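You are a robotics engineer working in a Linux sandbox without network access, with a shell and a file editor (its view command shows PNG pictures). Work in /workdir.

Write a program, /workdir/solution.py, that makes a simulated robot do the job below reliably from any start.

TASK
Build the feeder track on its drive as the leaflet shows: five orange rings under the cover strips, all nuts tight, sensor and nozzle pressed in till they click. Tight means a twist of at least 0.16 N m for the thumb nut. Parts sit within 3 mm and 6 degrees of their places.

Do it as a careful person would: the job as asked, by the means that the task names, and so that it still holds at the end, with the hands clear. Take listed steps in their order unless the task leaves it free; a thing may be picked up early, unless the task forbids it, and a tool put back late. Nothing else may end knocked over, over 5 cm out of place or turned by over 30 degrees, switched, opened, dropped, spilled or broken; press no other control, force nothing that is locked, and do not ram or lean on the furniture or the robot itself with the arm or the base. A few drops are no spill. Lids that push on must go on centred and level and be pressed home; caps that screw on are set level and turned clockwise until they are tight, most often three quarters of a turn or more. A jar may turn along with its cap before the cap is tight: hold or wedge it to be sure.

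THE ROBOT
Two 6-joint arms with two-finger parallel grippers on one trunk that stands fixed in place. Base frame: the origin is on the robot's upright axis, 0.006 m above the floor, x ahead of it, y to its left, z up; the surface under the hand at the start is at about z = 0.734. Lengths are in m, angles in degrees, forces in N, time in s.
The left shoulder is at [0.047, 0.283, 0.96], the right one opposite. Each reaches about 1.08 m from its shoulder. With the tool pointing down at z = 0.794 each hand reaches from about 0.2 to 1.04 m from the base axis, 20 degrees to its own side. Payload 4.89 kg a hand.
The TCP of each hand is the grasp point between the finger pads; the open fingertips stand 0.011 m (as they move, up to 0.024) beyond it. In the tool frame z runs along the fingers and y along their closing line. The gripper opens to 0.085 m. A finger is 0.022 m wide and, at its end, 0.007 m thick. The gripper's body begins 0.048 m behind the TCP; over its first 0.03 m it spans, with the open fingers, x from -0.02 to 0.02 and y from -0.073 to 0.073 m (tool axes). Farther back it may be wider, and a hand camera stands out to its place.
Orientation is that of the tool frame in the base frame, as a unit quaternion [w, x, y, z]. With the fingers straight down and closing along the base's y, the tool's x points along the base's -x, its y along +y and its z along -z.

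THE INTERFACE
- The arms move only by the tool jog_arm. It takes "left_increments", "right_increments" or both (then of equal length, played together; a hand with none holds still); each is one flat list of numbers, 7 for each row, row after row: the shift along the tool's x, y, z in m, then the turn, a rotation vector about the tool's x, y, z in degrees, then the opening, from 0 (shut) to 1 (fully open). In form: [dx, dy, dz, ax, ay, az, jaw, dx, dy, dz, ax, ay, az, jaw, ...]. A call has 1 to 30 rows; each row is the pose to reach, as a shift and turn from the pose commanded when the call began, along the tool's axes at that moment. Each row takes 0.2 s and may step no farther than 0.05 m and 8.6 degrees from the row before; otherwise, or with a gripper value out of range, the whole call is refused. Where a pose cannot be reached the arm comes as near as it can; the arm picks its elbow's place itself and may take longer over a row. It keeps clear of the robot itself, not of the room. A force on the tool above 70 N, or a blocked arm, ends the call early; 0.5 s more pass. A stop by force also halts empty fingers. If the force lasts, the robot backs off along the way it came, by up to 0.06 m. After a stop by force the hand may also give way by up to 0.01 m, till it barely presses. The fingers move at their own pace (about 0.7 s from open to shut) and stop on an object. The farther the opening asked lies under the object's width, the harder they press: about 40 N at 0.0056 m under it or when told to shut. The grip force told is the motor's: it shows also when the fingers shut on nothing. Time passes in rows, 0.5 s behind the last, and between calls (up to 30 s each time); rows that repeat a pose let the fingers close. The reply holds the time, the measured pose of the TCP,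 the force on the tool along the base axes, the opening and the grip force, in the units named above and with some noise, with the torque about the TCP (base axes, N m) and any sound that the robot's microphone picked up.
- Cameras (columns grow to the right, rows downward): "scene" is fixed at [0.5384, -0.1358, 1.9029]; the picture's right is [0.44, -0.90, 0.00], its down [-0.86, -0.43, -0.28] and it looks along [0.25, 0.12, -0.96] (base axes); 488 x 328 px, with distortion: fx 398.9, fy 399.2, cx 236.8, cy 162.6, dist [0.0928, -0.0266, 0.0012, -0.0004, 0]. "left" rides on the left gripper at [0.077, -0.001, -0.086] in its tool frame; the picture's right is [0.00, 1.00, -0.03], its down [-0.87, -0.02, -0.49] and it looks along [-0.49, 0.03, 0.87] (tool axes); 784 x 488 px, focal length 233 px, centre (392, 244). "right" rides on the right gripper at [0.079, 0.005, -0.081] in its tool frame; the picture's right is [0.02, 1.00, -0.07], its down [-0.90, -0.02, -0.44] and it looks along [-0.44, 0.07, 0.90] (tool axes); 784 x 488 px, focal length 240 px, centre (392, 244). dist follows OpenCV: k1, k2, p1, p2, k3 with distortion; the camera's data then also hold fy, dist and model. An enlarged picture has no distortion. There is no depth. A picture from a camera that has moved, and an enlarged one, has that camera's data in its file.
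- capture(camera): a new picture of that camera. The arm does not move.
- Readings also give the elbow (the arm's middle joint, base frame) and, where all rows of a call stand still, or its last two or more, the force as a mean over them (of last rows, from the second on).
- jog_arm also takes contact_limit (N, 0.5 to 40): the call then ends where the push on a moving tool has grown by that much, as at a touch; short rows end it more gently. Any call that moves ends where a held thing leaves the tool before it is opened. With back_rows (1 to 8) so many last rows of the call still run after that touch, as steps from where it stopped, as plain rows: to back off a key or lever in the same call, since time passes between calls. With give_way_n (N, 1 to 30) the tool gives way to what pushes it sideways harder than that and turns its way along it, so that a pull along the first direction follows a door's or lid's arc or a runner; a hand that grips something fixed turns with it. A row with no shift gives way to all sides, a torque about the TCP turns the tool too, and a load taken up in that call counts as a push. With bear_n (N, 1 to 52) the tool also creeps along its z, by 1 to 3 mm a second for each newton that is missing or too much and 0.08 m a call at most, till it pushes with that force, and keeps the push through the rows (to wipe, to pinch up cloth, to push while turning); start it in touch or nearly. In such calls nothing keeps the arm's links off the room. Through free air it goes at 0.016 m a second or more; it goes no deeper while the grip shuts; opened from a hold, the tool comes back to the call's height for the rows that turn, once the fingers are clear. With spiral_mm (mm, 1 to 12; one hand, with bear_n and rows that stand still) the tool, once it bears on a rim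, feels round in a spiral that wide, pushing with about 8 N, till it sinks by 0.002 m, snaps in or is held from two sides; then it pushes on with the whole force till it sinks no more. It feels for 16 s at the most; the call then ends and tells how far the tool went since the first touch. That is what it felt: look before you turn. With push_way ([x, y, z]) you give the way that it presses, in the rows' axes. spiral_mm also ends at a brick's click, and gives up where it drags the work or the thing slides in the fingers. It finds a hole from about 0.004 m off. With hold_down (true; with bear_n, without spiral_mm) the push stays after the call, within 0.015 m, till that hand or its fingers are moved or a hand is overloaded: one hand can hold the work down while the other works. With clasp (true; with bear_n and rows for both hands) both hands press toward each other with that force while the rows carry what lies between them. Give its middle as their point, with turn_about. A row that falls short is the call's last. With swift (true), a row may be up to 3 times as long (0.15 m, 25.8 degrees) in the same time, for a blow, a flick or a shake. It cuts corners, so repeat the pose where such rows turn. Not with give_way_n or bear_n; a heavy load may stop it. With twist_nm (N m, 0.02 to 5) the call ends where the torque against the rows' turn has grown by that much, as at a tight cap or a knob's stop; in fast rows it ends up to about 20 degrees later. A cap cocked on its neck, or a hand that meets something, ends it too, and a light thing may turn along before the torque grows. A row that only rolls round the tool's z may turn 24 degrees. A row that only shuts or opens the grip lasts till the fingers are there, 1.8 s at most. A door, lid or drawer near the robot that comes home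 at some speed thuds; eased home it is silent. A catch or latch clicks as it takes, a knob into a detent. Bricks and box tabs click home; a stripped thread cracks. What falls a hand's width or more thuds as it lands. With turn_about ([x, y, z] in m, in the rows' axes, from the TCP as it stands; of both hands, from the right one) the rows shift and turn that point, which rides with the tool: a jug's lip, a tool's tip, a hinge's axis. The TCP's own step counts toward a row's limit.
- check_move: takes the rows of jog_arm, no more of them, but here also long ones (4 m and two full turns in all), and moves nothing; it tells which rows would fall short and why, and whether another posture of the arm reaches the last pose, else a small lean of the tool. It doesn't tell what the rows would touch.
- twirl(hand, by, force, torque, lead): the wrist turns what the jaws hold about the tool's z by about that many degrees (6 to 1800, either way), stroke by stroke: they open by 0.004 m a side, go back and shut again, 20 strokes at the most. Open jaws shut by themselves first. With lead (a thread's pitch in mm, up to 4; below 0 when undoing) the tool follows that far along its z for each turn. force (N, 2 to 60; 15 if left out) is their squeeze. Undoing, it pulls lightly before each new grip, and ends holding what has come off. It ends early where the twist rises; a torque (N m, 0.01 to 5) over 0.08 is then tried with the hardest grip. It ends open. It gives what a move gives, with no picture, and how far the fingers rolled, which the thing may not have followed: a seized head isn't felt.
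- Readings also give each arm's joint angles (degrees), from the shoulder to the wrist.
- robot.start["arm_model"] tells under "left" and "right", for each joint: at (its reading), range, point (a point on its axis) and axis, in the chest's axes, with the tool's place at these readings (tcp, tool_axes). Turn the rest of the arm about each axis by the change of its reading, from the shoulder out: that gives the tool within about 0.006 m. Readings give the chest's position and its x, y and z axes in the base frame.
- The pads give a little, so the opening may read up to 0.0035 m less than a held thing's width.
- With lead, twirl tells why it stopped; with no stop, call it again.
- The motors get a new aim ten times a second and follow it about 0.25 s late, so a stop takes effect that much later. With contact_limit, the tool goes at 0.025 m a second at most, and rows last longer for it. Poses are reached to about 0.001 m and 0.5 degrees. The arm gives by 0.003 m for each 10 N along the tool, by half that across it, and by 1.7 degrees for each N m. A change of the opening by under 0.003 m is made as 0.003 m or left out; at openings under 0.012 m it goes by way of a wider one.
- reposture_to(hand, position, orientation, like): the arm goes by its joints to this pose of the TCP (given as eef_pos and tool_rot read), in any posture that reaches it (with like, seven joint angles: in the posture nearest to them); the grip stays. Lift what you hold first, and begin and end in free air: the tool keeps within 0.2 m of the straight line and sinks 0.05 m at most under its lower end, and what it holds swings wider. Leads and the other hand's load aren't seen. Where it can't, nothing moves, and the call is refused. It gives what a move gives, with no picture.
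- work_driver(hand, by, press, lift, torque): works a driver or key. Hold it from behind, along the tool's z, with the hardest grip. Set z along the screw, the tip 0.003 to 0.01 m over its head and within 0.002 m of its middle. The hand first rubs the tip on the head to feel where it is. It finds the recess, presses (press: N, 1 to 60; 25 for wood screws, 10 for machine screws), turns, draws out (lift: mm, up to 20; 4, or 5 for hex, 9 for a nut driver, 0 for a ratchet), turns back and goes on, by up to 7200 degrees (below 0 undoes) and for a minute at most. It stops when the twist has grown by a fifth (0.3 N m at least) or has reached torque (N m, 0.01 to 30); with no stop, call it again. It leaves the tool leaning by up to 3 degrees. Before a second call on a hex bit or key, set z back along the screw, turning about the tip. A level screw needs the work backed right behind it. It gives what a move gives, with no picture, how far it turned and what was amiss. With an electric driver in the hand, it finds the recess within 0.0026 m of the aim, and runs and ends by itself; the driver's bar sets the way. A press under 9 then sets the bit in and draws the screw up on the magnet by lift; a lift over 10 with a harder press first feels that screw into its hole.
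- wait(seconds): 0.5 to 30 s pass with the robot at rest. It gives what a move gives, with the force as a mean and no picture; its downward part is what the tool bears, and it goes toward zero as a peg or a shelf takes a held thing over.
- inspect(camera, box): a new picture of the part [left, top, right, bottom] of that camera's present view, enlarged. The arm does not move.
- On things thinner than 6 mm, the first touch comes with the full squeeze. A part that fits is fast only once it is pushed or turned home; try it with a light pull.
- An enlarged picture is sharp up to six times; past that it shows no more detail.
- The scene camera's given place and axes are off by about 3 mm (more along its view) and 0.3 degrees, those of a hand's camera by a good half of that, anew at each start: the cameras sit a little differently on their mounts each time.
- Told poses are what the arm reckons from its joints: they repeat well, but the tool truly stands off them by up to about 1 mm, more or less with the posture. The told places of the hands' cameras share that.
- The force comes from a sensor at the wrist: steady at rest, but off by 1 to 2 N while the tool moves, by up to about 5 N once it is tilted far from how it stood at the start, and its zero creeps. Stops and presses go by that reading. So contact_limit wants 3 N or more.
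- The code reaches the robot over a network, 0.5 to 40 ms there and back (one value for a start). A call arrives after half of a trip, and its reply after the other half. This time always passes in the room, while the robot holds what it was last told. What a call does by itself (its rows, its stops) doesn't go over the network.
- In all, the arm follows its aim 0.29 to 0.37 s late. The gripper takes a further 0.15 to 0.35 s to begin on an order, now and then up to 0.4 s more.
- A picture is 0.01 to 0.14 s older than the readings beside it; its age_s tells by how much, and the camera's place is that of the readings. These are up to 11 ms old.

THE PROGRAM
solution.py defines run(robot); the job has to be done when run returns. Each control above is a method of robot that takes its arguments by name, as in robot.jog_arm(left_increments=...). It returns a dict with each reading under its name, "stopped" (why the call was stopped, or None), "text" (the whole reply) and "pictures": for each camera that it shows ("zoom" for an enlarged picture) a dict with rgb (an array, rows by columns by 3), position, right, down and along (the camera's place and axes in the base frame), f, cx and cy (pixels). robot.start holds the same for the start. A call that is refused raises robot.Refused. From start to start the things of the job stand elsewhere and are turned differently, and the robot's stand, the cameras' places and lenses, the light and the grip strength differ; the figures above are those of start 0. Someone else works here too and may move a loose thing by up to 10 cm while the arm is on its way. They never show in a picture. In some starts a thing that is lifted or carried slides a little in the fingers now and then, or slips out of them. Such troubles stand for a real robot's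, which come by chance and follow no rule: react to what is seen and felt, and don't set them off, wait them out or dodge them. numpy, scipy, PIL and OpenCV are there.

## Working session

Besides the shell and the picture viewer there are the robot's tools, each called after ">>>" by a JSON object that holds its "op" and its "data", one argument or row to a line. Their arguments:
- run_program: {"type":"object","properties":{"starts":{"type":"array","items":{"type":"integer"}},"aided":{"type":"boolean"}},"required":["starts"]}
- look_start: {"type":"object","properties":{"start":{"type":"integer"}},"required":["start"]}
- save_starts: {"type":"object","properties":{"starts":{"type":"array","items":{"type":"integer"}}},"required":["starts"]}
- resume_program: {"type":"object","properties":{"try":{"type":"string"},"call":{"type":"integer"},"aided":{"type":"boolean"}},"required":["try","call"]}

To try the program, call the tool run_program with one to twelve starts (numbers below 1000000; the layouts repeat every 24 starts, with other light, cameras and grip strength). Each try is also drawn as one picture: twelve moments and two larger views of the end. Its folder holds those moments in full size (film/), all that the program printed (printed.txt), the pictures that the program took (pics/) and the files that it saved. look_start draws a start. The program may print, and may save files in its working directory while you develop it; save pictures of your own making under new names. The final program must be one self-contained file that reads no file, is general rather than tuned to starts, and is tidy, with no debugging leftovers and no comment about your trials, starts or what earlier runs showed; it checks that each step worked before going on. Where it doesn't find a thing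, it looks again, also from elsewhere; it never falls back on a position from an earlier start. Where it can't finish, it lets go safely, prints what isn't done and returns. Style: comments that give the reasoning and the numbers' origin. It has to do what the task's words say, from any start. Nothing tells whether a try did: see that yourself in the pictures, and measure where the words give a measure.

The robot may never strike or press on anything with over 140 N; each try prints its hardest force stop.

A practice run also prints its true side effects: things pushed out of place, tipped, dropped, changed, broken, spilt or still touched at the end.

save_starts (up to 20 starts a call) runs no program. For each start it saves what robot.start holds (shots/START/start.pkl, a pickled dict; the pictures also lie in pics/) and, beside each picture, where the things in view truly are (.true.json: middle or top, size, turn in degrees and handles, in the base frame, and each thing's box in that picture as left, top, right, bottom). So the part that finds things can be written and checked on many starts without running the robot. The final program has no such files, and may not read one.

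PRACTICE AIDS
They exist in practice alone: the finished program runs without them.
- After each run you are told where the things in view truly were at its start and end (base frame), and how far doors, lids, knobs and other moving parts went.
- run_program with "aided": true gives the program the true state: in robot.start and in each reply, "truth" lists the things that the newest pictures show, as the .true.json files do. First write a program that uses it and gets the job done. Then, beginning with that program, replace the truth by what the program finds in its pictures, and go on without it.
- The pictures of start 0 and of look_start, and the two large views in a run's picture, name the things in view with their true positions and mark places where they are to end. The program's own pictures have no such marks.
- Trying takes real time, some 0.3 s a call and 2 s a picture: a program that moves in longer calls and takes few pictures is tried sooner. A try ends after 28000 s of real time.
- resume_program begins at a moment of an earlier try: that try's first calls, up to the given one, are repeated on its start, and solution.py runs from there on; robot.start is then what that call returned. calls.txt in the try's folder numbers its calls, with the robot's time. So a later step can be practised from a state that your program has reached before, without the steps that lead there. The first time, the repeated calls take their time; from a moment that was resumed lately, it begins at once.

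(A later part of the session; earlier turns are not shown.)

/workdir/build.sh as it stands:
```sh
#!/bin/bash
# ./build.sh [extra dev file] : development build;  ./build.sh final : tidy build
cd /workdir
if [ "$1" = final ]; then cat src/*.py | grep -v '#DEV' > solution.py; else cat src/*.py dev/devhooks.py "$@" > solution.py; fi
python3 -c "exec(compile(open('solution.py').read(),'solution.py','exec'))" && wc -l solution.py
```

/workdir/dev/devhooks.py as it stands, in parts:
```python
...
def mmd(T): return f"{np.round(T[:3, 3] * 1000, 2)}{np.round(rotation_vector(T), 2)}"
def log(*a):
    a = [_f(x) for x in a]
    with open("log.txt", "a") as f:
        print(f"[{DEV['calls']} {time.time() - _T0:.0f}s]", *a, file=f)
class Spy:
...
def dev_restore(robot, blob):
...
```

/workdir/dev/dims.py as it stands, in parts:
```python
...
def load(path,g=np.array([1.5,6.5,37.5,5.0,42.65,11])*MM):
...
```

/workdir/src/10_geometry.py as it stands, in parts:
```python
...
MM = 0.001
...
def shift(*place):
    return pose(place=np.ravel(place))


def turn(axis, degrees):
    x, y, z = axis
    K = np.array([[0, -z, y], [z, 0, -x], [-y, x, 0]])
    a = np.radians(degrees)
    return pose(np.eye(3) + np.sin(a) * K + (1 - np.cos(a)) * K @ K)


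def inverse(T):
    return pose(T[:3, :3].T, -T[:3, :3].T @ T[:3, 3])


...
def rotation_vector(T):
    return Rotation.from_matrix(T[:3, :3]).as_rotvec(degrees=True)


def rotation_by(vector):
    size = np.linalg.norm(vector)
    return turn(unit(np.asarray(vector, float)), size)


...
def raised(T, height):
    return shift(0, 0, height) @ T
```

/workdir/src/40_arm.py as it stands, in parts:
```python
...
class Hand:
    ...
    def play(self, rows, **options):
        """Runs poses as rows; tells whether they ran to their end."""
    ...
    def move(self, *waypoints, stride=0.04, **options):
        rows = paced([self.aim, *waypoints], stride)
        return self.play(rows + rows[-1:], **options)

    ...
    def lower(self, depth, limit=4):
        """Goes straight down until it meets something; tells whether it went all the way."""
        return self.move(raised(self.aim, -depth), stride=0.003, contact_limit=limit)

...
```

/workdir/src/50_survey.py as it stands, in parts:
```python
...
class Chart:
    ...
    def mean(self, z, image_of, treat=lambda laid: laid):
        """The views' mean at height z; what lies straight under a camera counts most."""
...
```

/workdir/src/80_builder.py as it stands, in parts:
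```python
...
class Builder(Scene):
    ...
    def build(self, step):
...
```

```bash
cd /workdir/runs/010_start1 && python3 - <<'E'
from PIL import Image
a=Image.open('d0116_guide.jpg');b=Image.open('d0118_load.jpg');c=Image.open('d0126_down.jpg')
M=Image.new('RGB',(1568,976));M.paste(a,(0,0));M.paste(b,(0,488));M.paste(c,(784,488));M.save('/tmp/a.png')
E
sed -n '/^119 /,$p' replies.txt | cut -c1-900; grep -n '^12[0-5]' calls.txt | cut -c1-300
```

```text
119 jog_arm {} | time: 267.2; left_eef_pos: [0.8289, -0.0375, 0.8668]; left_tool_rot: [-0.004, -0.688, 0.726, -0.005]; left_contact_force: [-0.3, 0.4, 0.6]; left_moment: [-0.05, -0.05, 0.01]; left_grip_width: 0.0124; left_finger_force: 39.4; left_joint angles: [22.0, 67.0, 0.0, 25.5, 92.8, 89.3, 108.9]; left_elbow: [0.4201, 0.267, 1.1259]; right_eef_pos: [0.4502, -0.4998, 1.0343]; right_tool_rot: [-0.002, -0.001, 1.0, 0.001]; right_contact_force: [0.0, 0.4, 0.2]; right_moment: [-0.04, -0.01, -0.01]; right_grip_width: 0.0852; right_finger_force: 0.0; right_joint angles: [-31.2, -14.2, 0.0, 118.2, 103.9, 90.1, -31.3]; right_elbow: [-0.025, -0.3602, 1.372]; left joints allow a turn about the tool's z of: [280.0, -60.0]; chest position: [-0.0001, -0.0, 0.9601]; chest axes: [[1.0, 0.0, 0.0], [0.0, 1.0, 0.0], [0.0, 0.0, 1.0]]
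120 jog_arm {} | time: 268.7; left_eef_pos: [0.83, -0.0372, 0.8667]; left_tool_rot: [-0.008, -0.685, 0.728, -0.003]; left_contact_force: [0.1, 0.9, 0.7]; left_moment: [-0.13, 0.01, 0.01]; left_grip_width: 0.0124; left_finger_force: 39.4; left_joint angles: [21.8, 67.8, 0.0, 24.0, 91.6, 89.0, 108.3]; left_elbow: [0.4229, 0.267, 1.1211]; right_eef_pos: [0.4502, -0.4998, 1.0343]; right_tool_rot: [-0.002, -0.001, 1.0, 0.001]; right_contact_force: [-0.2, 0.3, 0.0]; right_moment: [-0.04, -0.03, -0.01]; right_grip_width: 0.0852; right_finger_force: 0.1; right_joint angles: [-31.2, -14.2, 0.0, 118.2, 103.9, 90.1, -31.3]; right_elbow: [-0.025, -0.3602, 1.372]; left joints allow a turn about the tool's z of: [280.0, -60.0]; chest position: [-0.0001, -0.0, 0.9601]; chest axes: [[1.0, 0.0, 0.0], [0.0, 1.0, 0.0], [0.0, 0.0, 1.0]]
121 jog_arm {} | time: 270.1; left_eef_pos: [0.8291, -0.0377, 0.8674]; left_tool_rot: [-0.005, -0.688, 0.726, -0.004]; left_contact_force: [0.4, 0.7, 0.8]; left_moment: [-0.1, 0.05, 0.0]; left_grip_width: 0.0124; left_finger_force: 40.0; left_joint angles: [22.0, 67.1, 0.0, 25.3, 92.7, 89.3, 108.9]; left_elbow: [0.42, 0.2669, 1.1251]; right_eef_pos: [0.4502, -0.4998, 1.0343]; right_tool_rot: [-0.002, -0.001, 1.0, 0.001]; right_contact_force: [-0.1, 0.3, 0.0]; right_moment: [-0.03, -0.01, -0.01]; right_grip_width: 0.0852; right_finger_force: 0.0; right_joint angles: [-31.2, -14.2, 0.0, 118.2, 103.9, 90.1, -31.3]; right_elbow: [-0.025, -0.3602, 1.372]; left joints allow a turn about the tool's z of: [280.0, -60.0]; chest position: [-0.0001, -0.0, 0.9601]; chest axes: [[1.0, 0.0, 0.0], [0.0, 1.0, 0.0], [0.0, 0.0, 1.0]]
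122 jog_arm {} | time: 271.6; left_eef_pos: [0.8291, -0.0377, 0.8674]; left_tool_rot: [-0.005, -0.688, 0.726, -0.004]; left_contact_force: [0.3, 1.0, 0.5]; left_moment: [-0.15, 0.03, 0.0]; left_grip_width: 0.0124; left_finger_force: 39.5; left_joint angles: [22.0, 67.1, 0.0, 25.3, 92.7, 89.3, 108.9]; left_elbow: [0.42, 0.2669, 1.1251]; right_eef_pos: [0.4502, -0.4998, 1.0343]; right_tool_rot: [-0.002, -0.001, 1.0, 0.001]; right_contact_force: [-0.1, 0.4, -0.1]; right_moment: [-0.05, -0.03, -0.02]; right_grip_width: 0.0852; right_finger_force: 0.2; right_joint angles: [-31.2, -14.2, 0.0, 118.2, 103.9, 90.1, -31.3]; right_elbow: [-0.025, -0.3602, 1.372]; left joints allow a turn about the tool's z of: [280.0, -60.0]; chest position: [-0.0001, -0.0, 0.9601]; chest axes: [[1.0, 0.0, 0.0], [0.0, 1.0, 0.0], [0.0, 0.0, 1.0]]
123 jog_arm {} | time: 273.0; left_eef_pos: [0.8298, -0.0375, 0.8661]; left_tool_rot: [-0.005, -0.685, 0.729, -0.004]; left_contact_force: [0.4, 0.5, 0.5]; left_moment: [-0.07, 0.04, 0.0]; left_grip_width: 0.0124; left_finger_force: 39.7; left_joint angles: [21.9, 67.3, 0.0, 25.0, 92.6, 89.3, 108.4]; left_elbow: [0.4208, 0.2671, 1.1241]; right_eef_pos: [0.4502, -0.4998, 1.0343]; right_tool_rot: [-0.002, -0.001, 1.0, 0.001]; right_contact_force: [-0.2, 0.2, -0.2]; right_moment: [-0.02, -0.03, -0.01]; right_grip_width: 0.0852; right_finger_force: 0.1; right_joint angles: [-31.2, -14.2, 0.0, 118.2, 103.9, 90.1, -31.3]; right_elbow: [-0.025, -0.3602, 1.372]; left joints allow a turn about the tool's z of: [280.0, -60.0]; chest position: [-0.0001, -0.0, 0.9601]; chest axes: [[1.0, 0.0, 0.0], [0.0, 1.0, 0.0], [0.0, 0.0, 1.0]]
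124 jog_arm {} | time: 274.5; left_eef_pos: [0.8285, -0.0366, 0.8672]; left_tool_rot: [-0.004, -0.688, 0.726, -0.004]; left_contact_force: [0.6, 1.3, 0.5]; left_moment: [-0.17, 0.08, 0.01]; left_grip_width: 0.0124; left_finger_force: 40.0; left_joint angles: [21.9, 66.9, 0.0, 25.8, 92.9, 89.3, 108.9]; left_elbow: [0.42, 0.2679, 1.1271]; right_eef_pos: [0.4502, -0.4998, 1.0343]; right_tool_rot: [-0.002, -0.001, 1.0, 0.001]; right_contact_force: [0.0, 0.5, -0.2]; right_moment: [-0.06, -0.01, -0.01]; right_grip_width: 0.0852; right_finger_force: 0.1; right_joint angles: [-31.2, -14.2, 0.0, 118.2, 103.9, 90.1, -31.3]; right_elbow: [-0.025, -0.3602, 1.372]; left joints allow a turn about the tool's z of: [280.0, -60.0]; chest position: [-0.0001, -0.0, 0.9601]; chest axes: [[1.0, 0.0, 0.0], [0.0, 1.0, 0.0], [0.0, 0.0, 1.0]]
125 jog_arm {'contact_limit': 4} | time: 276.2; left_eef_pos: [0.8294, -0.037, 0.861]; left_tool_rot: [-0.004, -0.687, 0.727, -0.005]; left_contact_force: [2.5, -0.7, 0.3]; left_moment: [-0.1, -0.01, -0.1]; left_grip_width: 0.0124; left_finger_force: 39.8; left_joint angles: [21.9, 67.0, 0.0, 26.4, 93.8, 89.3, 108.7]; left_elbow: [0.42, 0.2681, 1.1259]; right_eef_pos: [0.4503, -0.4998, 1.0342]; right_tool_rot: [-0.002, -0.001, 1.0, 0.001]; right_contact_force: [0.0, 0.1, -0.1]; right_moment: [0.0, -0.01, -0.01]; right_grip_width: 0.0852; right_finger_force: 0.0; right_joint angles: [-31.2, -14.2, 0.0, 118.2, 103.9, 90.1, -31.3]; right_elbow: [-0.025, -0.3602, 1.372]; left joints allow a turn about the tool's z of: [280.0, -60.0]; chest position: [-0.0, -0.0, 0.9601]; chest axes: [[1.0, 0.0, -0.0002], [0.0, 1.0, 0.0], [0.0002, 0.0, 1.0]]; stopped in row 6 (left hand): the force on the too
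120:120 268.7 s jog_arm
121:121 270.1 s jog_arm
122:122 271.6 s jog_arm
123:123 273.0 s jog_arm
124:124 274.5 s jog_arm
125:125 276.2 s jog_arm
```

View /tmp/a.png

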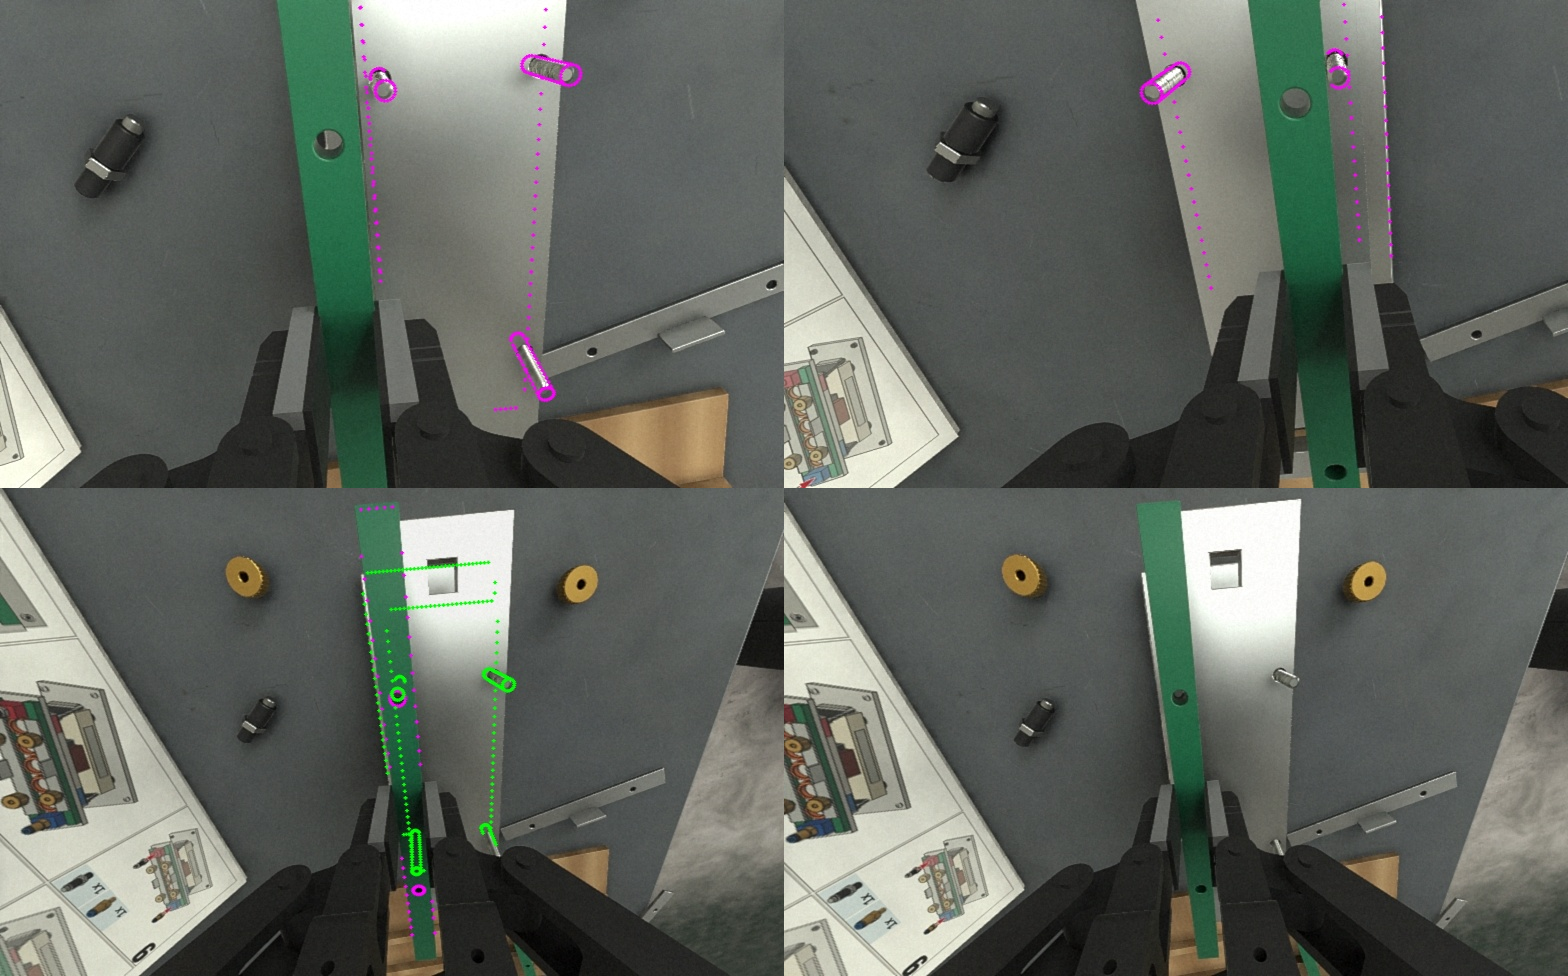

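```bash
cd /workdir && cat > dev/mk.sh <<'E'
#!/bin/bash
# dev/mk.sh state.pkl file.py : development build with an embedded state
cd /workdir
echo "BLOB = '$(base64 -w0 $1)'" > /tmp/blob.py
./build.sh /tmp/blob.py $2
E
chmod +x dev/mk.sh
cat > dev/t_dead.py <<'E'

def run(robot):
    job, n = dev_restore(Spy(robot), BLOB); h = job.hands[0]; h.jaw = 0
    h.move(raised(h.aim, 0.012)); T0 = h.aim
    out = {}
    for ax in range(6):
        seq = list(np.arange(1, 7)) + list(np.arange(5, -7, -1)) + list(np.arange(-5, 1))
        res = []
        for k in seq:
            v = np.zeros(6); v[ax] = 0.2 * k
            h.play([T0 @ shift(v[:3] * MM) @ rotation_by(v[3:] * .5)] * 2)
            e = inverse(T0) @ h.pose
            res.append(np.r_[v[ax], e[:3, 3] / MM, rotation_vector(e)])
        out[ax] = np.array(res)
    rng = np.random.default_rng(0)
    for mode in ("plain", "dither", "ditherpos", "wait"):
        res = []
        for k in range(8):
            h.move(T0 @ shift(rng.normal(size=3) * [4, 4, 2] * MM) @ rotation_by(rng.normal(size=3) * 1))
            if mode == "plain": h.move(T0)
            elif mode == "wait": h.play([T0] * 15)
            else:
                d = np.array([1.5, 1.5, 1, 1, 1, 1]) if mode == "dither" else np.array([1.5, 1.5, 1, 0, 0, 0])
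                rows = []
                for j in range(12):
                    v = d * (-1) ** j * (1 - j / 12)
                    rows += [T0 @ shift(v[:3] * MM) @ rotation_by(v[3:] * .7)] * 2
                h.play(rows + [T0] * 2)
            e = inverse(T0) @ h.pose
            res.append(np.r_[e[:3, 3] / MM, rotation_vector(e)])
        out[mode] = np.array(res)
    pickle.dump(out, open("dead.pkl", "wb"))
E
dev/mk.sh runs/010_start1/state_01.pkl dev/t_dead.py
```

```text
1599 solution.py
```

>>> {"op": "resume_program", "data": {
  "try": "010_start1",
  "call": 118,
  "aided": true
}}

```text
start 1: the program ran to its end; ended at 599 s after 209 calls; force stops 0; side effects: tk guide is still touched; picture: runs/011_start1/film.png
truly, at the start (base frame, m): track bed middle [0.888, 0.224, 0.753], turned -106.0 degrees; guide rail middle [0.815, 0.231, 0.754], turned -103.0 degrees; cover strip middle [0.68, 0.066, 0.743], turned -163.0 degrees; guide rail middle [0.744, 0.223, 0.754], turned -77.0 degrees; cover strip middle [0.6, 0.273, 0.745], turned -120.0 degrees; stop block middle [0.709, -0.266, 0.749], turned 140.0 degrees; air block middle [0.821, -0.383, 0.749], turned 35.0 degrees; trial ring middle [0.785, -0.245, 0.752], turned 88.0 degrees; trial ring middle [0.784, -0.293, 0.752], turned 71.0 degrees; trial ring middle [0.777, -0.344, 0.752], turned -92.0 degrees; trial ring middle [0.771, -0.39, 0.752], turned 78.0 degrees; trial ring middle [0.766, -0.436, 0.752], turned -78.0 degrees; queue sensor middle [0.946, -0.061, 0.742], turned -48.0 degrees; blast nozzle middle [0.67, -0.211, 0.742], turned 96.0 degrees; thumb nut middle [0.916, -0.153, 0.742], turned -147.0 degrees; thumb nut middle [0.966, -0.335, 0.742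], turned 32.0 degrees
truly, at the end (base frame, m): track bed middle [0.807, -0.037, 0.814], turned 87.0 degrees; guide rail middle [0.829, -0.039, 0.86], turned 87.0 degrees; cover strip middle [0.68, 0.066, 0.743], turned -163.0 degrees; guide rail middle [0.744, 0.223, 0.754], turned -77.0 degrees; cover strip middle [0.6, 0.273, 0.745], turned -120.0 degrees; stop block middle [0.709, -0.266, 0.749], turned 140.0 degrees; air block middle [0.821, -0.383, 0.749], turned 35.0 degrees; trial ring middle [0.785, -0.245, 0.752], turned 88.0 degrees; trial ring middle [0.784, -0.293, 0.752], turned 71.0 degrees; trial ring middle [0.777, -0.344, 0.752], turned -92.0 degrees; trial ring middle [0.771, -0.39, 0.752], turned 78.0 degrees; trial ring middle [0.766, -0.436, 0.752], turned -78.0 degrees; queue sensor middle [0.946, -0.061, 0.742], turned -48.0 degrees; blast nozzle middle [0.67, -0.211, 0.742], turned 96.0 degrees; thumb nut middle [0.916, -0.153, 0.742], turned -147.0 degrees; thumb nut middle [0.966, -0.335, 0.742], turned 32.0 degrees
```

```bash
cd /workdir && python3 - <<'E'
import pickle,numpy as np
np.set_printoptions(precision=2,suppress=True,linewidth=220)
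o=pickle.load(open('runs/011_start1/dead.pkl','rb'))
for ax in range(6):
    print('axis',ax); 
    if ax==0: print(o[ax][:,0])
    for c in ([1,2,3] if ax<3 else [1,2,ax+1]): print(' ',c,o[ax][:,c])
for m in ("plain", "dither", "ditherpos", "wait"): print(m,'mean',o[m].mean(0),'sd',o[m].std(0))
E
grep -v "^[0-9]* jog_arm {}" runs/010_start1/replies.txt | sed 's/.*chest axes[^;]*;//' 
```

```text
axis 0
[ 0.2  0.4  0.6  0.8  1.   1.2  1.   0.8  0.6  0.4  0.2  0.  -0.2 -0.4 -0.6 -0.8 -1.  -1.2 -1.  -0.8 -0.6 -0.4 -0.2  0. ]
  1 [ 0.2   0.2   0.2   1.29  1.29  1.29  1.29  1.29  1.29  0.1   0.1   0.1   0.1   0.1   0.1  -0.78 -0.68 -0.68 -0.68 -0.78 -0.68 -0.68 -0.09 -0.19]
  2 [-0.11 -0.11 -0.11 -0.17 -0.27 -0.27 -0.27 -0.27 -0.27 -0.01 -0.   -0.   -0.   -0.   -0.    0.34  0.34  0.34  0.34  0.34  0.34  0.34  0.11  0.11]
  3 [0.3  0.3  0.3  0.39 0.19 0.19 0.19 0.19 0.19 0.2  0.4  0.4  0.4  0.4  0.4  0.4  0.4  0.4  0.4  0.4  0.4  0.4  0.1  0.1 ]
axis 1
  1 [-0.19 -0.19  0.44  0.44  0.44  0.44  0.44  0.44  0.44  0.44  0.1   0.1   0.1   0.1   0.1  -0.24 -0.14 -0.14 -0.14 -0.14 -0.14 -0.14 -0.14  0.31]
  2 [ 0.11  0.11  0.78  0.78  0.78  0.78  0.78  0.78  0.78  0.78 -0.1  -0.1  -0.1  -0.1  -0.1  -0.79 -0.79 -0.79 -0.79 -0.79 -0.79 -0.79 -0.79  0.18]
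  3 [0.1 0.1 0.4 0.4 0.3 0.4 0.4 0.4 0.4 0.3 0.2 0.2 0.2 0.2 0.2 0.5 0.3 0.4 0.4 0.4 0.4 0.4 0.4 0.3]
axis 2
  1 [0.32 0.31 0.31 0.31 0.21 0.21 0.21 0.21 0.31 0.31 0.31 0.31 0.31 0.4  0.4  0.4  0.4  0.4  0.3  0.41 0.41 0.41 0.41 0.41]
  2 [ 0.28  0.18  0.18  0.18  0.09  0.09  0.09 -0.01  0.08  0.18  0.18  0.08  0.18  0.08  0.08  0.08  0.08  0.18  0.18  0.18  0.18  0.18  0.18  0.18]
  3 [ 0.4  0.4  0.4  0.4  1.6  1.5  1.5  1.5  0.2  0.3  0.3  0.3  0.3 -0.3 -0.3 -0.3 -0.3 -1.6 -1.5 -0.3 -0.4 -0.4 -0.4 -0.4]
axis 3
  1 [0.41 0.41 0.41 0.41 0.41 0.32 0.32 0.32 0.51 0.41 0.41 0.41 0.41 0.4  0.4  0.4  0.4  0.4  0.4  0.4  0.4  0.4  0.4  0.5 ]
  2 [ 0.18  0.18  0.18  0.18  0.18  0.38  0.38  0.38  0.17  0.18  0.18  0.18  0.18 -0.02 -0.12 -0.12 -0.12 -0.12 -0.12 -0.12 -0.12 -0.12 -0.12 -0.03]
  4 [ 0.    0.    0.    0.    0.    0.66  0.66  0.66  0.    0.    0.    0.    0.   -0.4  -0.4  -0.4  -0.4  -0.4  -0.4  -0.4  -0.4  -0.4  -0.4   0.08]
axis 4
  1 [0.5  0.5  0.5  0.5  0.5  0.5  0.5  0.5  0.5  0.5  0.5  0.5  0.39 0.39 0.49 0.49 0.49 0.6  0.59 0.59 0.49 0.49 0.49 0.49]
  2 [-0.03 -0.03 -0.13 -0.13 -0.13 -0.13 -0.13 -0.13 -0.13 -0.13 -0.13 -0.13 -0.22 -0.22 -0.23 -0.23 -0.23 -0.13 -0.23 -0.23 -0.23 -0.23 -0.23 -0.23]
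  5 [ 0.08  0.08  0.57  0.57  0.57  0.57  0.57  0.57  0.57  0.57  0.57  0.57  0.01  0.01  0.01  0.01 -0.17 -0.65 -0.65 -0.17 -0.17 -0.17 -0.17 -0.17]
axis 5
  1 [0.49 0.49 0.49 0.49 0.49 0.49 0.49 0.49 0.49 0.49 0.49 0.49 0.49 0.49 0.49 0.49 0.49 0.49 0.49 0.49 0.49 0.49 0.49 0.49]
  2 [-0.23 -0.23 -0.33 -0.33 -0.33 -0.33 -0.33 -0.33 -0.33 -0.33 -0.33 -0.33 -0.33 -0.33 -0.33 -0.33 -0.33 -0.33 -0.33 -0.33 -0.23 -0.33 -0.33 -0.33]
  6 [-0.   -0.    0.57  0.57  0.57  0.57  0.57  0.57  0.57  0.57  0.57  0.    0.    0.    0.    0.   -0.49 -0.49 -0.49 -0.49 -0.49  0.    0.    0.  ]
plain mean [ 0.14 -0.22  0.01 -0.19  0.18  0.11] sd [0.26 0.2  0.23 0.15 0.09 0.09]
dither mean [-0.13 -0.11  0.14 -0.09  0.19  0.06] sd [0.22 0.27 0.35 0.11 0.08 0.1 ]
ditherpos mean [-0.11 -0.18  0.31 -0.18  0.21  0.05] sd [0.27 0.26 0.28 0.05 0.04 0.16]
wait mean [ 0.04 -0.14  0.15 -0.12  0.26  0.04] sd [0.14 0.31 0.32 0.11 0.15 0.22]
70 jog_arm {'contact_limit': 4} | time: 185.7; left_eef_pos: [0.8882, 0.2242, 0.7717]; left_tool_rot: [0.001, 0.797, 0.604, 0.0]; left_contact_force: [0.2, 1.2, 1.2]; left_moment: [-0.17, 0.01, 0.01]; left_grip_width: 0.0643; left_finger_force: 0.1; left_joint angles: [4.2, 62.2, 0.0, 49.6, 111.8, 89.9, -101.5]; left_elbow: [0.4339, 0.3851, 1.1579]; right_eef_pos: [0.4502, -0.4998, 1.0343]; right_tool_rot: [-0.002, -0.001, 1.0, 0.001]; right_contact_force: [0.1, 0.2, -0.3]; right_moment: [-0.02, 0.02, -0.02]; right_grip_width: 0.0852; right_finger_force: 0.1; right_joint angles: [-31.2, -14.2, 0.0, 118.2, 103.9, 90.1, -31.3]; right_elbow: [-0.025, -0.3602, 1.372]; left joints allow a turn about the tool's z of: [70.0, -270.0]; chest position: [-0.0001, -0.0, 0.9601]; chest axes: [[1.0, 0.0, 0.0], [0.0, 1.0, 0.0], [0.0, 0.0, 1.0]]
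 stopped in row 14 (left hand): the force on the tool changed by as much as was asked; the commanded pose now lies on the row's line, as far along as the tool got
104 jog_arm {'contact_limit': 4} | time: 244.2; left_eef_pos: [0.8152, 0.231, 0.7757]; left_tool_rot: [0.003, 0.785, 0.62, 0.002]; left_contact_force: [-0.3, 0.7, 0.8]; left_moment: [-0.1, -0.07, 0.01]; left_grip_width: 0.0192; left_finger_force: 0.1; left_joint angles: [4.1, 51.5, 0.0, 70.4, 122.3, 89.9, -99.3]; left_elbow: [0.391, 0.3891, 1.2242]; right_eef_pos: [0.4502, -0.4998, 1.0343]; right_tool_rot: [-0.002, -0.001, 1.0, 0.001]; right_contact_force: [0.2, 0.1, -0.1]; right_moment: [-0.01, 0.03, -0.02]; right_grip_width: 0.0852; right_finger_force: 0.0; right_joint angles: [-31.2, -14.2, 0.0, 118.2, 103.9, 90.1, -31.3]; right_elbow: [-0.025, -0.3602, 1.372]; left joints allow a turn about the tool's z of: [70.0, -270.0]; chest position: [-0.0001, -0.0, 0.9601]; chest axes: [[1.0, 0.0, 0.0], [0.0, 1.0, 0.0], [0.0, 0.0, 1.0]]
 stopped in row 6 (left hand): the force on the tool changed by as much as was asked; the commanded pose now lies on the row's line, as far along as the tool got
```

```bash
cd /workdir && cat > dev/t_dead.py <<'E'

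def run(robot):
    job, n = dev_restore(Spy(robot), BLOB); h = job.hands[0]; h.jaw = 0
    h.move(raised(h.aim, 0.012)); T0 = h.aim
    out = {}
    rng = np.random.default_rng(0)
    for d, a in ((2.4, 1.2), (3, 1.5), (5, 2.5)):
        res = []
        for k in range(8):
            T = T0 @ shift(rng.normal(size=3) * [1, 1, 1] * MM) @ rotation_by(rng.normal(size=3) * .5)
            h.move(T0 @ shift(rng.normal(size=3) * [4, 4, 2] * MM) @ rotation_by(rng.normal(size=3) * 1))
            B = raised(T, d * MM) @ turn(Z, a)
            h.move(B)
            h.play([T] * 3)
            e = inverse(T) @ h.pose
            T2 = T @ inverse(e)
            B = raised(T2, d * MM) @ turn(Z, a)
            h.play([B] * 3 + [T2] * 3)
            e2 = inverse(T) @ h.pose
            res.append(np.r_[e[:3, 3] / MM, rotation_vector(e), e2[:3, 3] / MM, rotation_vector(e2)])
        out[d] = np.array(res)
    pickle.dump(out, open("dead.pkl", "wb"))
E
dev/mk.sh runs/010_start1/state_01.pkl dev/t_dead.py
```

```text
1589 solution.py
```

>>> {"op": "resume_program", "data": {
  "try": "010_start1",
  "call": 118,
  "aided": true
}}

```text
start 1: the program ran to its end; ended at 411 s after 97 calls; force stops 0; side effects: tk guide is still touched; picture: runs/012_start1/film.png
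truly, at the start (base frame, m): track bed middle [0.888, 0.224, 0.753], turned -106.0 degrees; guide rail middle [0.815, 0.231, 0.754], turned -103.0 degrees; cover strip middle [0.68, 0.066, 0.743], turned -163.0 degrees; guide rail middle [0.744, 0.223, 0.754], turned -77.0 degrees; cover strip middle [0.6, 0.273, 0.745], turned -120.0 degrees; stop block middle [0.709, -0.266, 0.749], turned 140.0 degrees; air block middle [0.821, -0.383, 0.749], turned 35.0 degrees; trial ring middle [0.785, -0.245, 0.752], turned 88.0 degrees; trial ring middle [0.784, -0.293, 0.752], turned 71.0 degrees; trial ring middle [0.777, -0.344, 0.752], turned -92.0 degrees; trial ring middle [0.771, -0.39, 0.752], turned 78.0 degrees; trial ring middle [0.766, -0.436, 0.752], turned -78.0 degrees; queue sensor middle [0.946, -0.061, 0.742], turned -48.0 degrees; blast nozzle middle [0.67, -0.211, 0.742], turned 96.0 degrees; thumb nut middle [0.916, -0.153, 0.742], turned -147.0 degrees; thumb nut middle [0.966, -0.335, 0.742], turned 32.0 degrees
truly, at the end (base frame, m): track bed middle [0.807, -0.037, 0.814], turned 87.0 degrees; guide rail middle [0.83, -0.039, 0.861], turned 87.0 degrees; cover strip middle [0.68, 0.066, 0.743], turned -163.0 degrees; guide rail middle [0.744, 0.223, 0.754], turned -77.0 degrees; cover strip middle [0.6, 0.273, 0.745], turned -120.0 degrees; air block middle [0.821, -0.383, 0.749], turned 35.0 degrees; trial ring middle [0.777, -0.344, 0.752], turned -92.0 degrees; trial ring middle [0.771, -0.39, 0.752], turned 78.0 degrees; trial ring middle [0.766, -0.436, 0.752], turned -78.0 degrees; queue sensor middle [0.946, -0.061, 0.742], turned -48.0 degrees; blast nozzle middle [0.67, -0.211, 0.742], turned 96.0 degrees; thumb nut middle [0.916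, -0.153, 0.742], turned -147.0 degrees; thumb nut middle [0.966, -0.335, 0.742], turned 32.0 degrees; thumb nut middle [0.697, -0.421, 0.742], turned -127.0 degrees; thumb nut middle [0.705, -0.121, 0.742], turned -26.0 degrees; leaflet middle [1.124, -0.082, 0.857], turned -86.0 degrees
```

```bash
cd /workdir && python3 - <<'E'
import pickle,numpy as np
np.set_printoptions(precision=2,suppress=True,linewidth=220)
o=pickle.load(open('runs/012_start1/dead.pkl','rb'))
for m in o: print(m,'mean',o[m].mean(0),'sd',o[m].std(0))
E
```

```text
2.4 mean [-0.06  0.15 -0.14 -0.14  0.26  0.12 -0.23 -0.03  0.14  0.15 -0.07  0.08] sd [0.32 0.29 0.19 0.07 0.11 0.1  0.4  0.37 0.38 0.16 0.2  0.15]
3 mean [-0.4   0.1   0.36 -0.14  0.15  0.12  0.1  -0.22 -0.09  0.04  0.02  0.  ] sd [0.25 0.24 0.21 0.1  0.11 0.16 0.48 0.31 0.35 0.22 0.13 0.14]
5 mean [-0.46 -0.02  0.09 -0.13  0.2   0.11 -0.06 -0.26 -0.03  0.07 -0.07  0.14] sd [0.2  0.25 0.22 0.09 0.11 0.15 0.33 0.25 0.22 0.16 0.17 0.2 ]
```

```bash
cd /workdir && cat > dev/t_peck.py <<'E'

def run(robot):
    job, n = dev_restore(Spy(robot), BLOB); h = job.hands[0]; h.jaw = 0
    T0 = h.pose @ inverse(shift(np.array([1.16, .07, -1.68]) * MM) @ rotation_by([.11, -.95, -.14]))
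    T0 = raised(T0, -1.5 * MM)
    def tell(tag):
        log(tag, mmd(inverse(T0) @ h.pose), np.round((h.force - f0) @ T0[:3, :3], 1), np.round(h.moment @ T0[:3, :3], 2), (h.reply["stopped"] or "")[:40], h.reply["text"].split("]]")[-1][:150] if not h.reply["stopped"] else "")
    for off in [(0, 0, 0), (.8, 0, 0), (1.4, 0, 0), (2, 0, 0), (-.8, 0, 0), (-1.4, 0, 0), (-2, 0, 0), (0, .8, 0), (0, 1.4, 0), (0, 2, 0), (0, -.8, 0), (0, -1.4, 0), (0, -2, 0), (0, 0, 1), (0, 0, -1), (0, 0, 2)]:
        T = T0 @ shift(off[0] * MM, off[1] * MM, 0) @ turn(Z, off[2])
        h.move(raised(T, 3 * MM)); f0 = h.force
        h.lower(10 * MM, 6); tell(off)
        h.move(raised(h.aim, T0[2, 3] + 3 * MM - h.aim[2, 3]), stride=0.004)
E
dev/mk.sh runs/010_start1/state_01.pkl dev/t_peck.py
```

```text
1579 solution.py
```

>>> {"op": "resume_program", "data": {
  "try": "010_start1",
  "call": 118,
  "aided": true
}}

```text
start 1: the program ran to its end; ended at 350 s after 48 calls; force stops 0; side effects: tk guide is still touched; picture: runs/013_start1/film.png
truly, at the start (base frame, m): track bed middle [0.888, 0.224, 0.753], turned -106.0 degrees; guide rail middle [0.815, 0.231, 0.754], turned -103.0 degrees; cover strip middle [0.68, 0.066, 0.743], turned -163.0 degrees; guide rail middle [0.744, 0.223, 0.754], turned -77.0 degrees; cover strip middle [0.6, 0.273, 0.745], turned -120.0 degrees; stop block middle [0.709, -0.266, 0.749], turned 140.0 degrees; air block middle [0.821, -0.383, 0.749], turned 35.0 degrees; trial ring middle [0.785, -0.245, 0.752], turned 88.0 degrees; trial ring middle [0.784, -0.293, 0.752], turned 71.0 degrees; trial ring middle [0.777, -0.344, 0.752], turned -92.0 degrees; trial ring middle [0.771, -0.39, 0.752], turned 78.0 degrees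; trial ring middle [0.766, -0.436, 0.752], turned -78.0 degrees; queue sensor middle [0.946, -0.061, 0.742], turned -48.0 degrees; blast nozzle middle [0.67, -0.211, 0.742], turned 96.0 degrees; thumb nut middle [0.916, -0.153, 0.742], turned -147.0 degrees; thumb nut middle [0.966, -0.335, 0.742], turned 32.0 degrees
truly, at the end (base frame, m): track bed middle [0.807, -0.037, 0.814], turned 87.0 degrees; guide rail middle [0.829, -0.039, 0.847], turned 85.0 degrees; cover strip middle [0.68, 0.066, 0.743], turned -163.0 degrees; guide rail middle [0.744, 0.223, 0.754], turned -77.0 degrees; cover strip middle [0.6, 0.273, 0.745], turned -120.0 degrees; air block middle [0.821, -0.383, 0.749], turned 35.0 degrees; trial ring middle [0.777, -0.344, 0.752], turned -92.0 degrees; trial ring middle [0.771, -0.39, 0.752], turned 78.0 degrees; trial ring middle [0.766, -0.436, 0.752], turned -78.0 degrees; queue sensor middle [0.946, -0.061, 0.742], turned -48.0 degrees; blast nozzle middle [0.67, -0.211, 0.742], turned 96.0 degrees; thumb nut middle [0.916, -0.153, 0.742], turned -147.0 degrees; thumb nut middle [0.966, -0.335, 0.742], turned 32.0 degrees; thumb nut middle [0.697, -0.421, 0.742], turned -127.0 degrees; thumb nut middle [0.705, -0.121, 0.742], turned -26.0 degrees; leaflet middle [1.124, -0.082, 0.857], turned -86.0 degrees
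```

```bash
cd /workdir && cat runs/013_start1/log.txt
```

```text
[2 3s] [0, 0, 0] [-0.46 -0.15  7.  ][ 0.14  0.02 -0.14] [-1.4 -2.1  0.4] [ 0.1   0.08 -0.02]  
[5 6s] [0.8, 0, 0] [-0.06 -0.07  7.11][ 0.22 -0.06 -0.14] [-1.2 -2.9 -1.3] [0.01 0.03 0.05]  
[8 10s] [1.4, 0, 0] [ 0.36 -0.29  4.51][ 0.37 -0.39  0.02] [-0.2 -0.7 -1.3] [-0.06  0.06 -0.  ] stopped in row 7 (left hand): the force  
[11 14s] [2, 0, 0] [2.23 0.5  3.03][-0.12 -0.38  0.02] [-0.1  0.  -2.1] [-0.   0.1  0. ] stopped in row 7 (left hand): the force  
[14 18s] [-0.8, 0, 0] [-0.77 -0.13  7.5 ][ 0.14  0.02 -0.06] [-0.3 -1.3 -0.1] [-0.06  0.14 -0.01]  
[17 22s] [-1.4, 0, 0] [-0.82  0.07  4.5 ][ 0.37 -0.23  0.11] [ 2.1 -0.9 -5.2] [-0.04 -0.01  0.04]  
[20 26s] [-2, 0, 0] [-1.23 -0.1   4.49][ 0.37 -0.23  0.11] [ 2.1 -1.6 -4.7] [-0.07 -0.05  0.04]  
[23 30s] [0, 0.8, 0] [-0.45  0.05  7.2 ][ 0.3   0.02 -0.14] [-1.  -3.2 -0.8] [-0.06  0.19 -0.04]  
[26 35s] [0, 1.4, 0] [-0.18  0.64  4.1 ][ 0.37 -0.23 -0.05] [-0.4 -1.7 -1.2] [-0.01  0.15 -0.03] stopped in row 7 (left hand): the force  
[29 39s] [0, 2, 0] [0.69 1.69 3.02][ 0.05 -0.22  0.11] [-0.5 -0.1 -3.2] [-0.05  0.   -0.02] stopped in row 7 (left hand): the force  
[32 42s] [0, -0.8, 0] [-0.1  -0.97  6.8 ][ 0.05 -0.22  0.11] [-0.8 -0.5 -0.6] [-0.13  0.26 -0.  ]  
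[35 46s] [0, -1.4, 0] [-0.33 -1.36  7.1 ][-0.11 -0.21  0.02] [-0.3  0.9 -1.5] [-0.1   0.19 -0.04]  
[38 49s] [0, -2, 0] [-0.11 -1.67  4.4 ][-0.11 -0.21  0.1 ] [ 0.1  1.9 -3.9] [-0.1  -0.05 -0.  ]  
[41 53s] [0, 0, 1] [ 0.15 -0.58  4.41][ 0.13 -0.14  0.67] [ 1.2  0.3 -4.4] [-0.08 -0.06 -0.12]  
[44 56s] [0, 0, -1] [-0.37 -0.65  5.1 ][ 0.21 -0.39 -0.79] [-0.2 -0.4 -4.8] [ 0.   -0.09  0.11]  
[47 60s] [0, 0, 2] [-0.03 -0.47  3.41][0.13 0.18 2.05] [-0.5 -0.6  0.1] [-0.08  0.16 -0.01] stopped in row 7 (left hand): the force  
```

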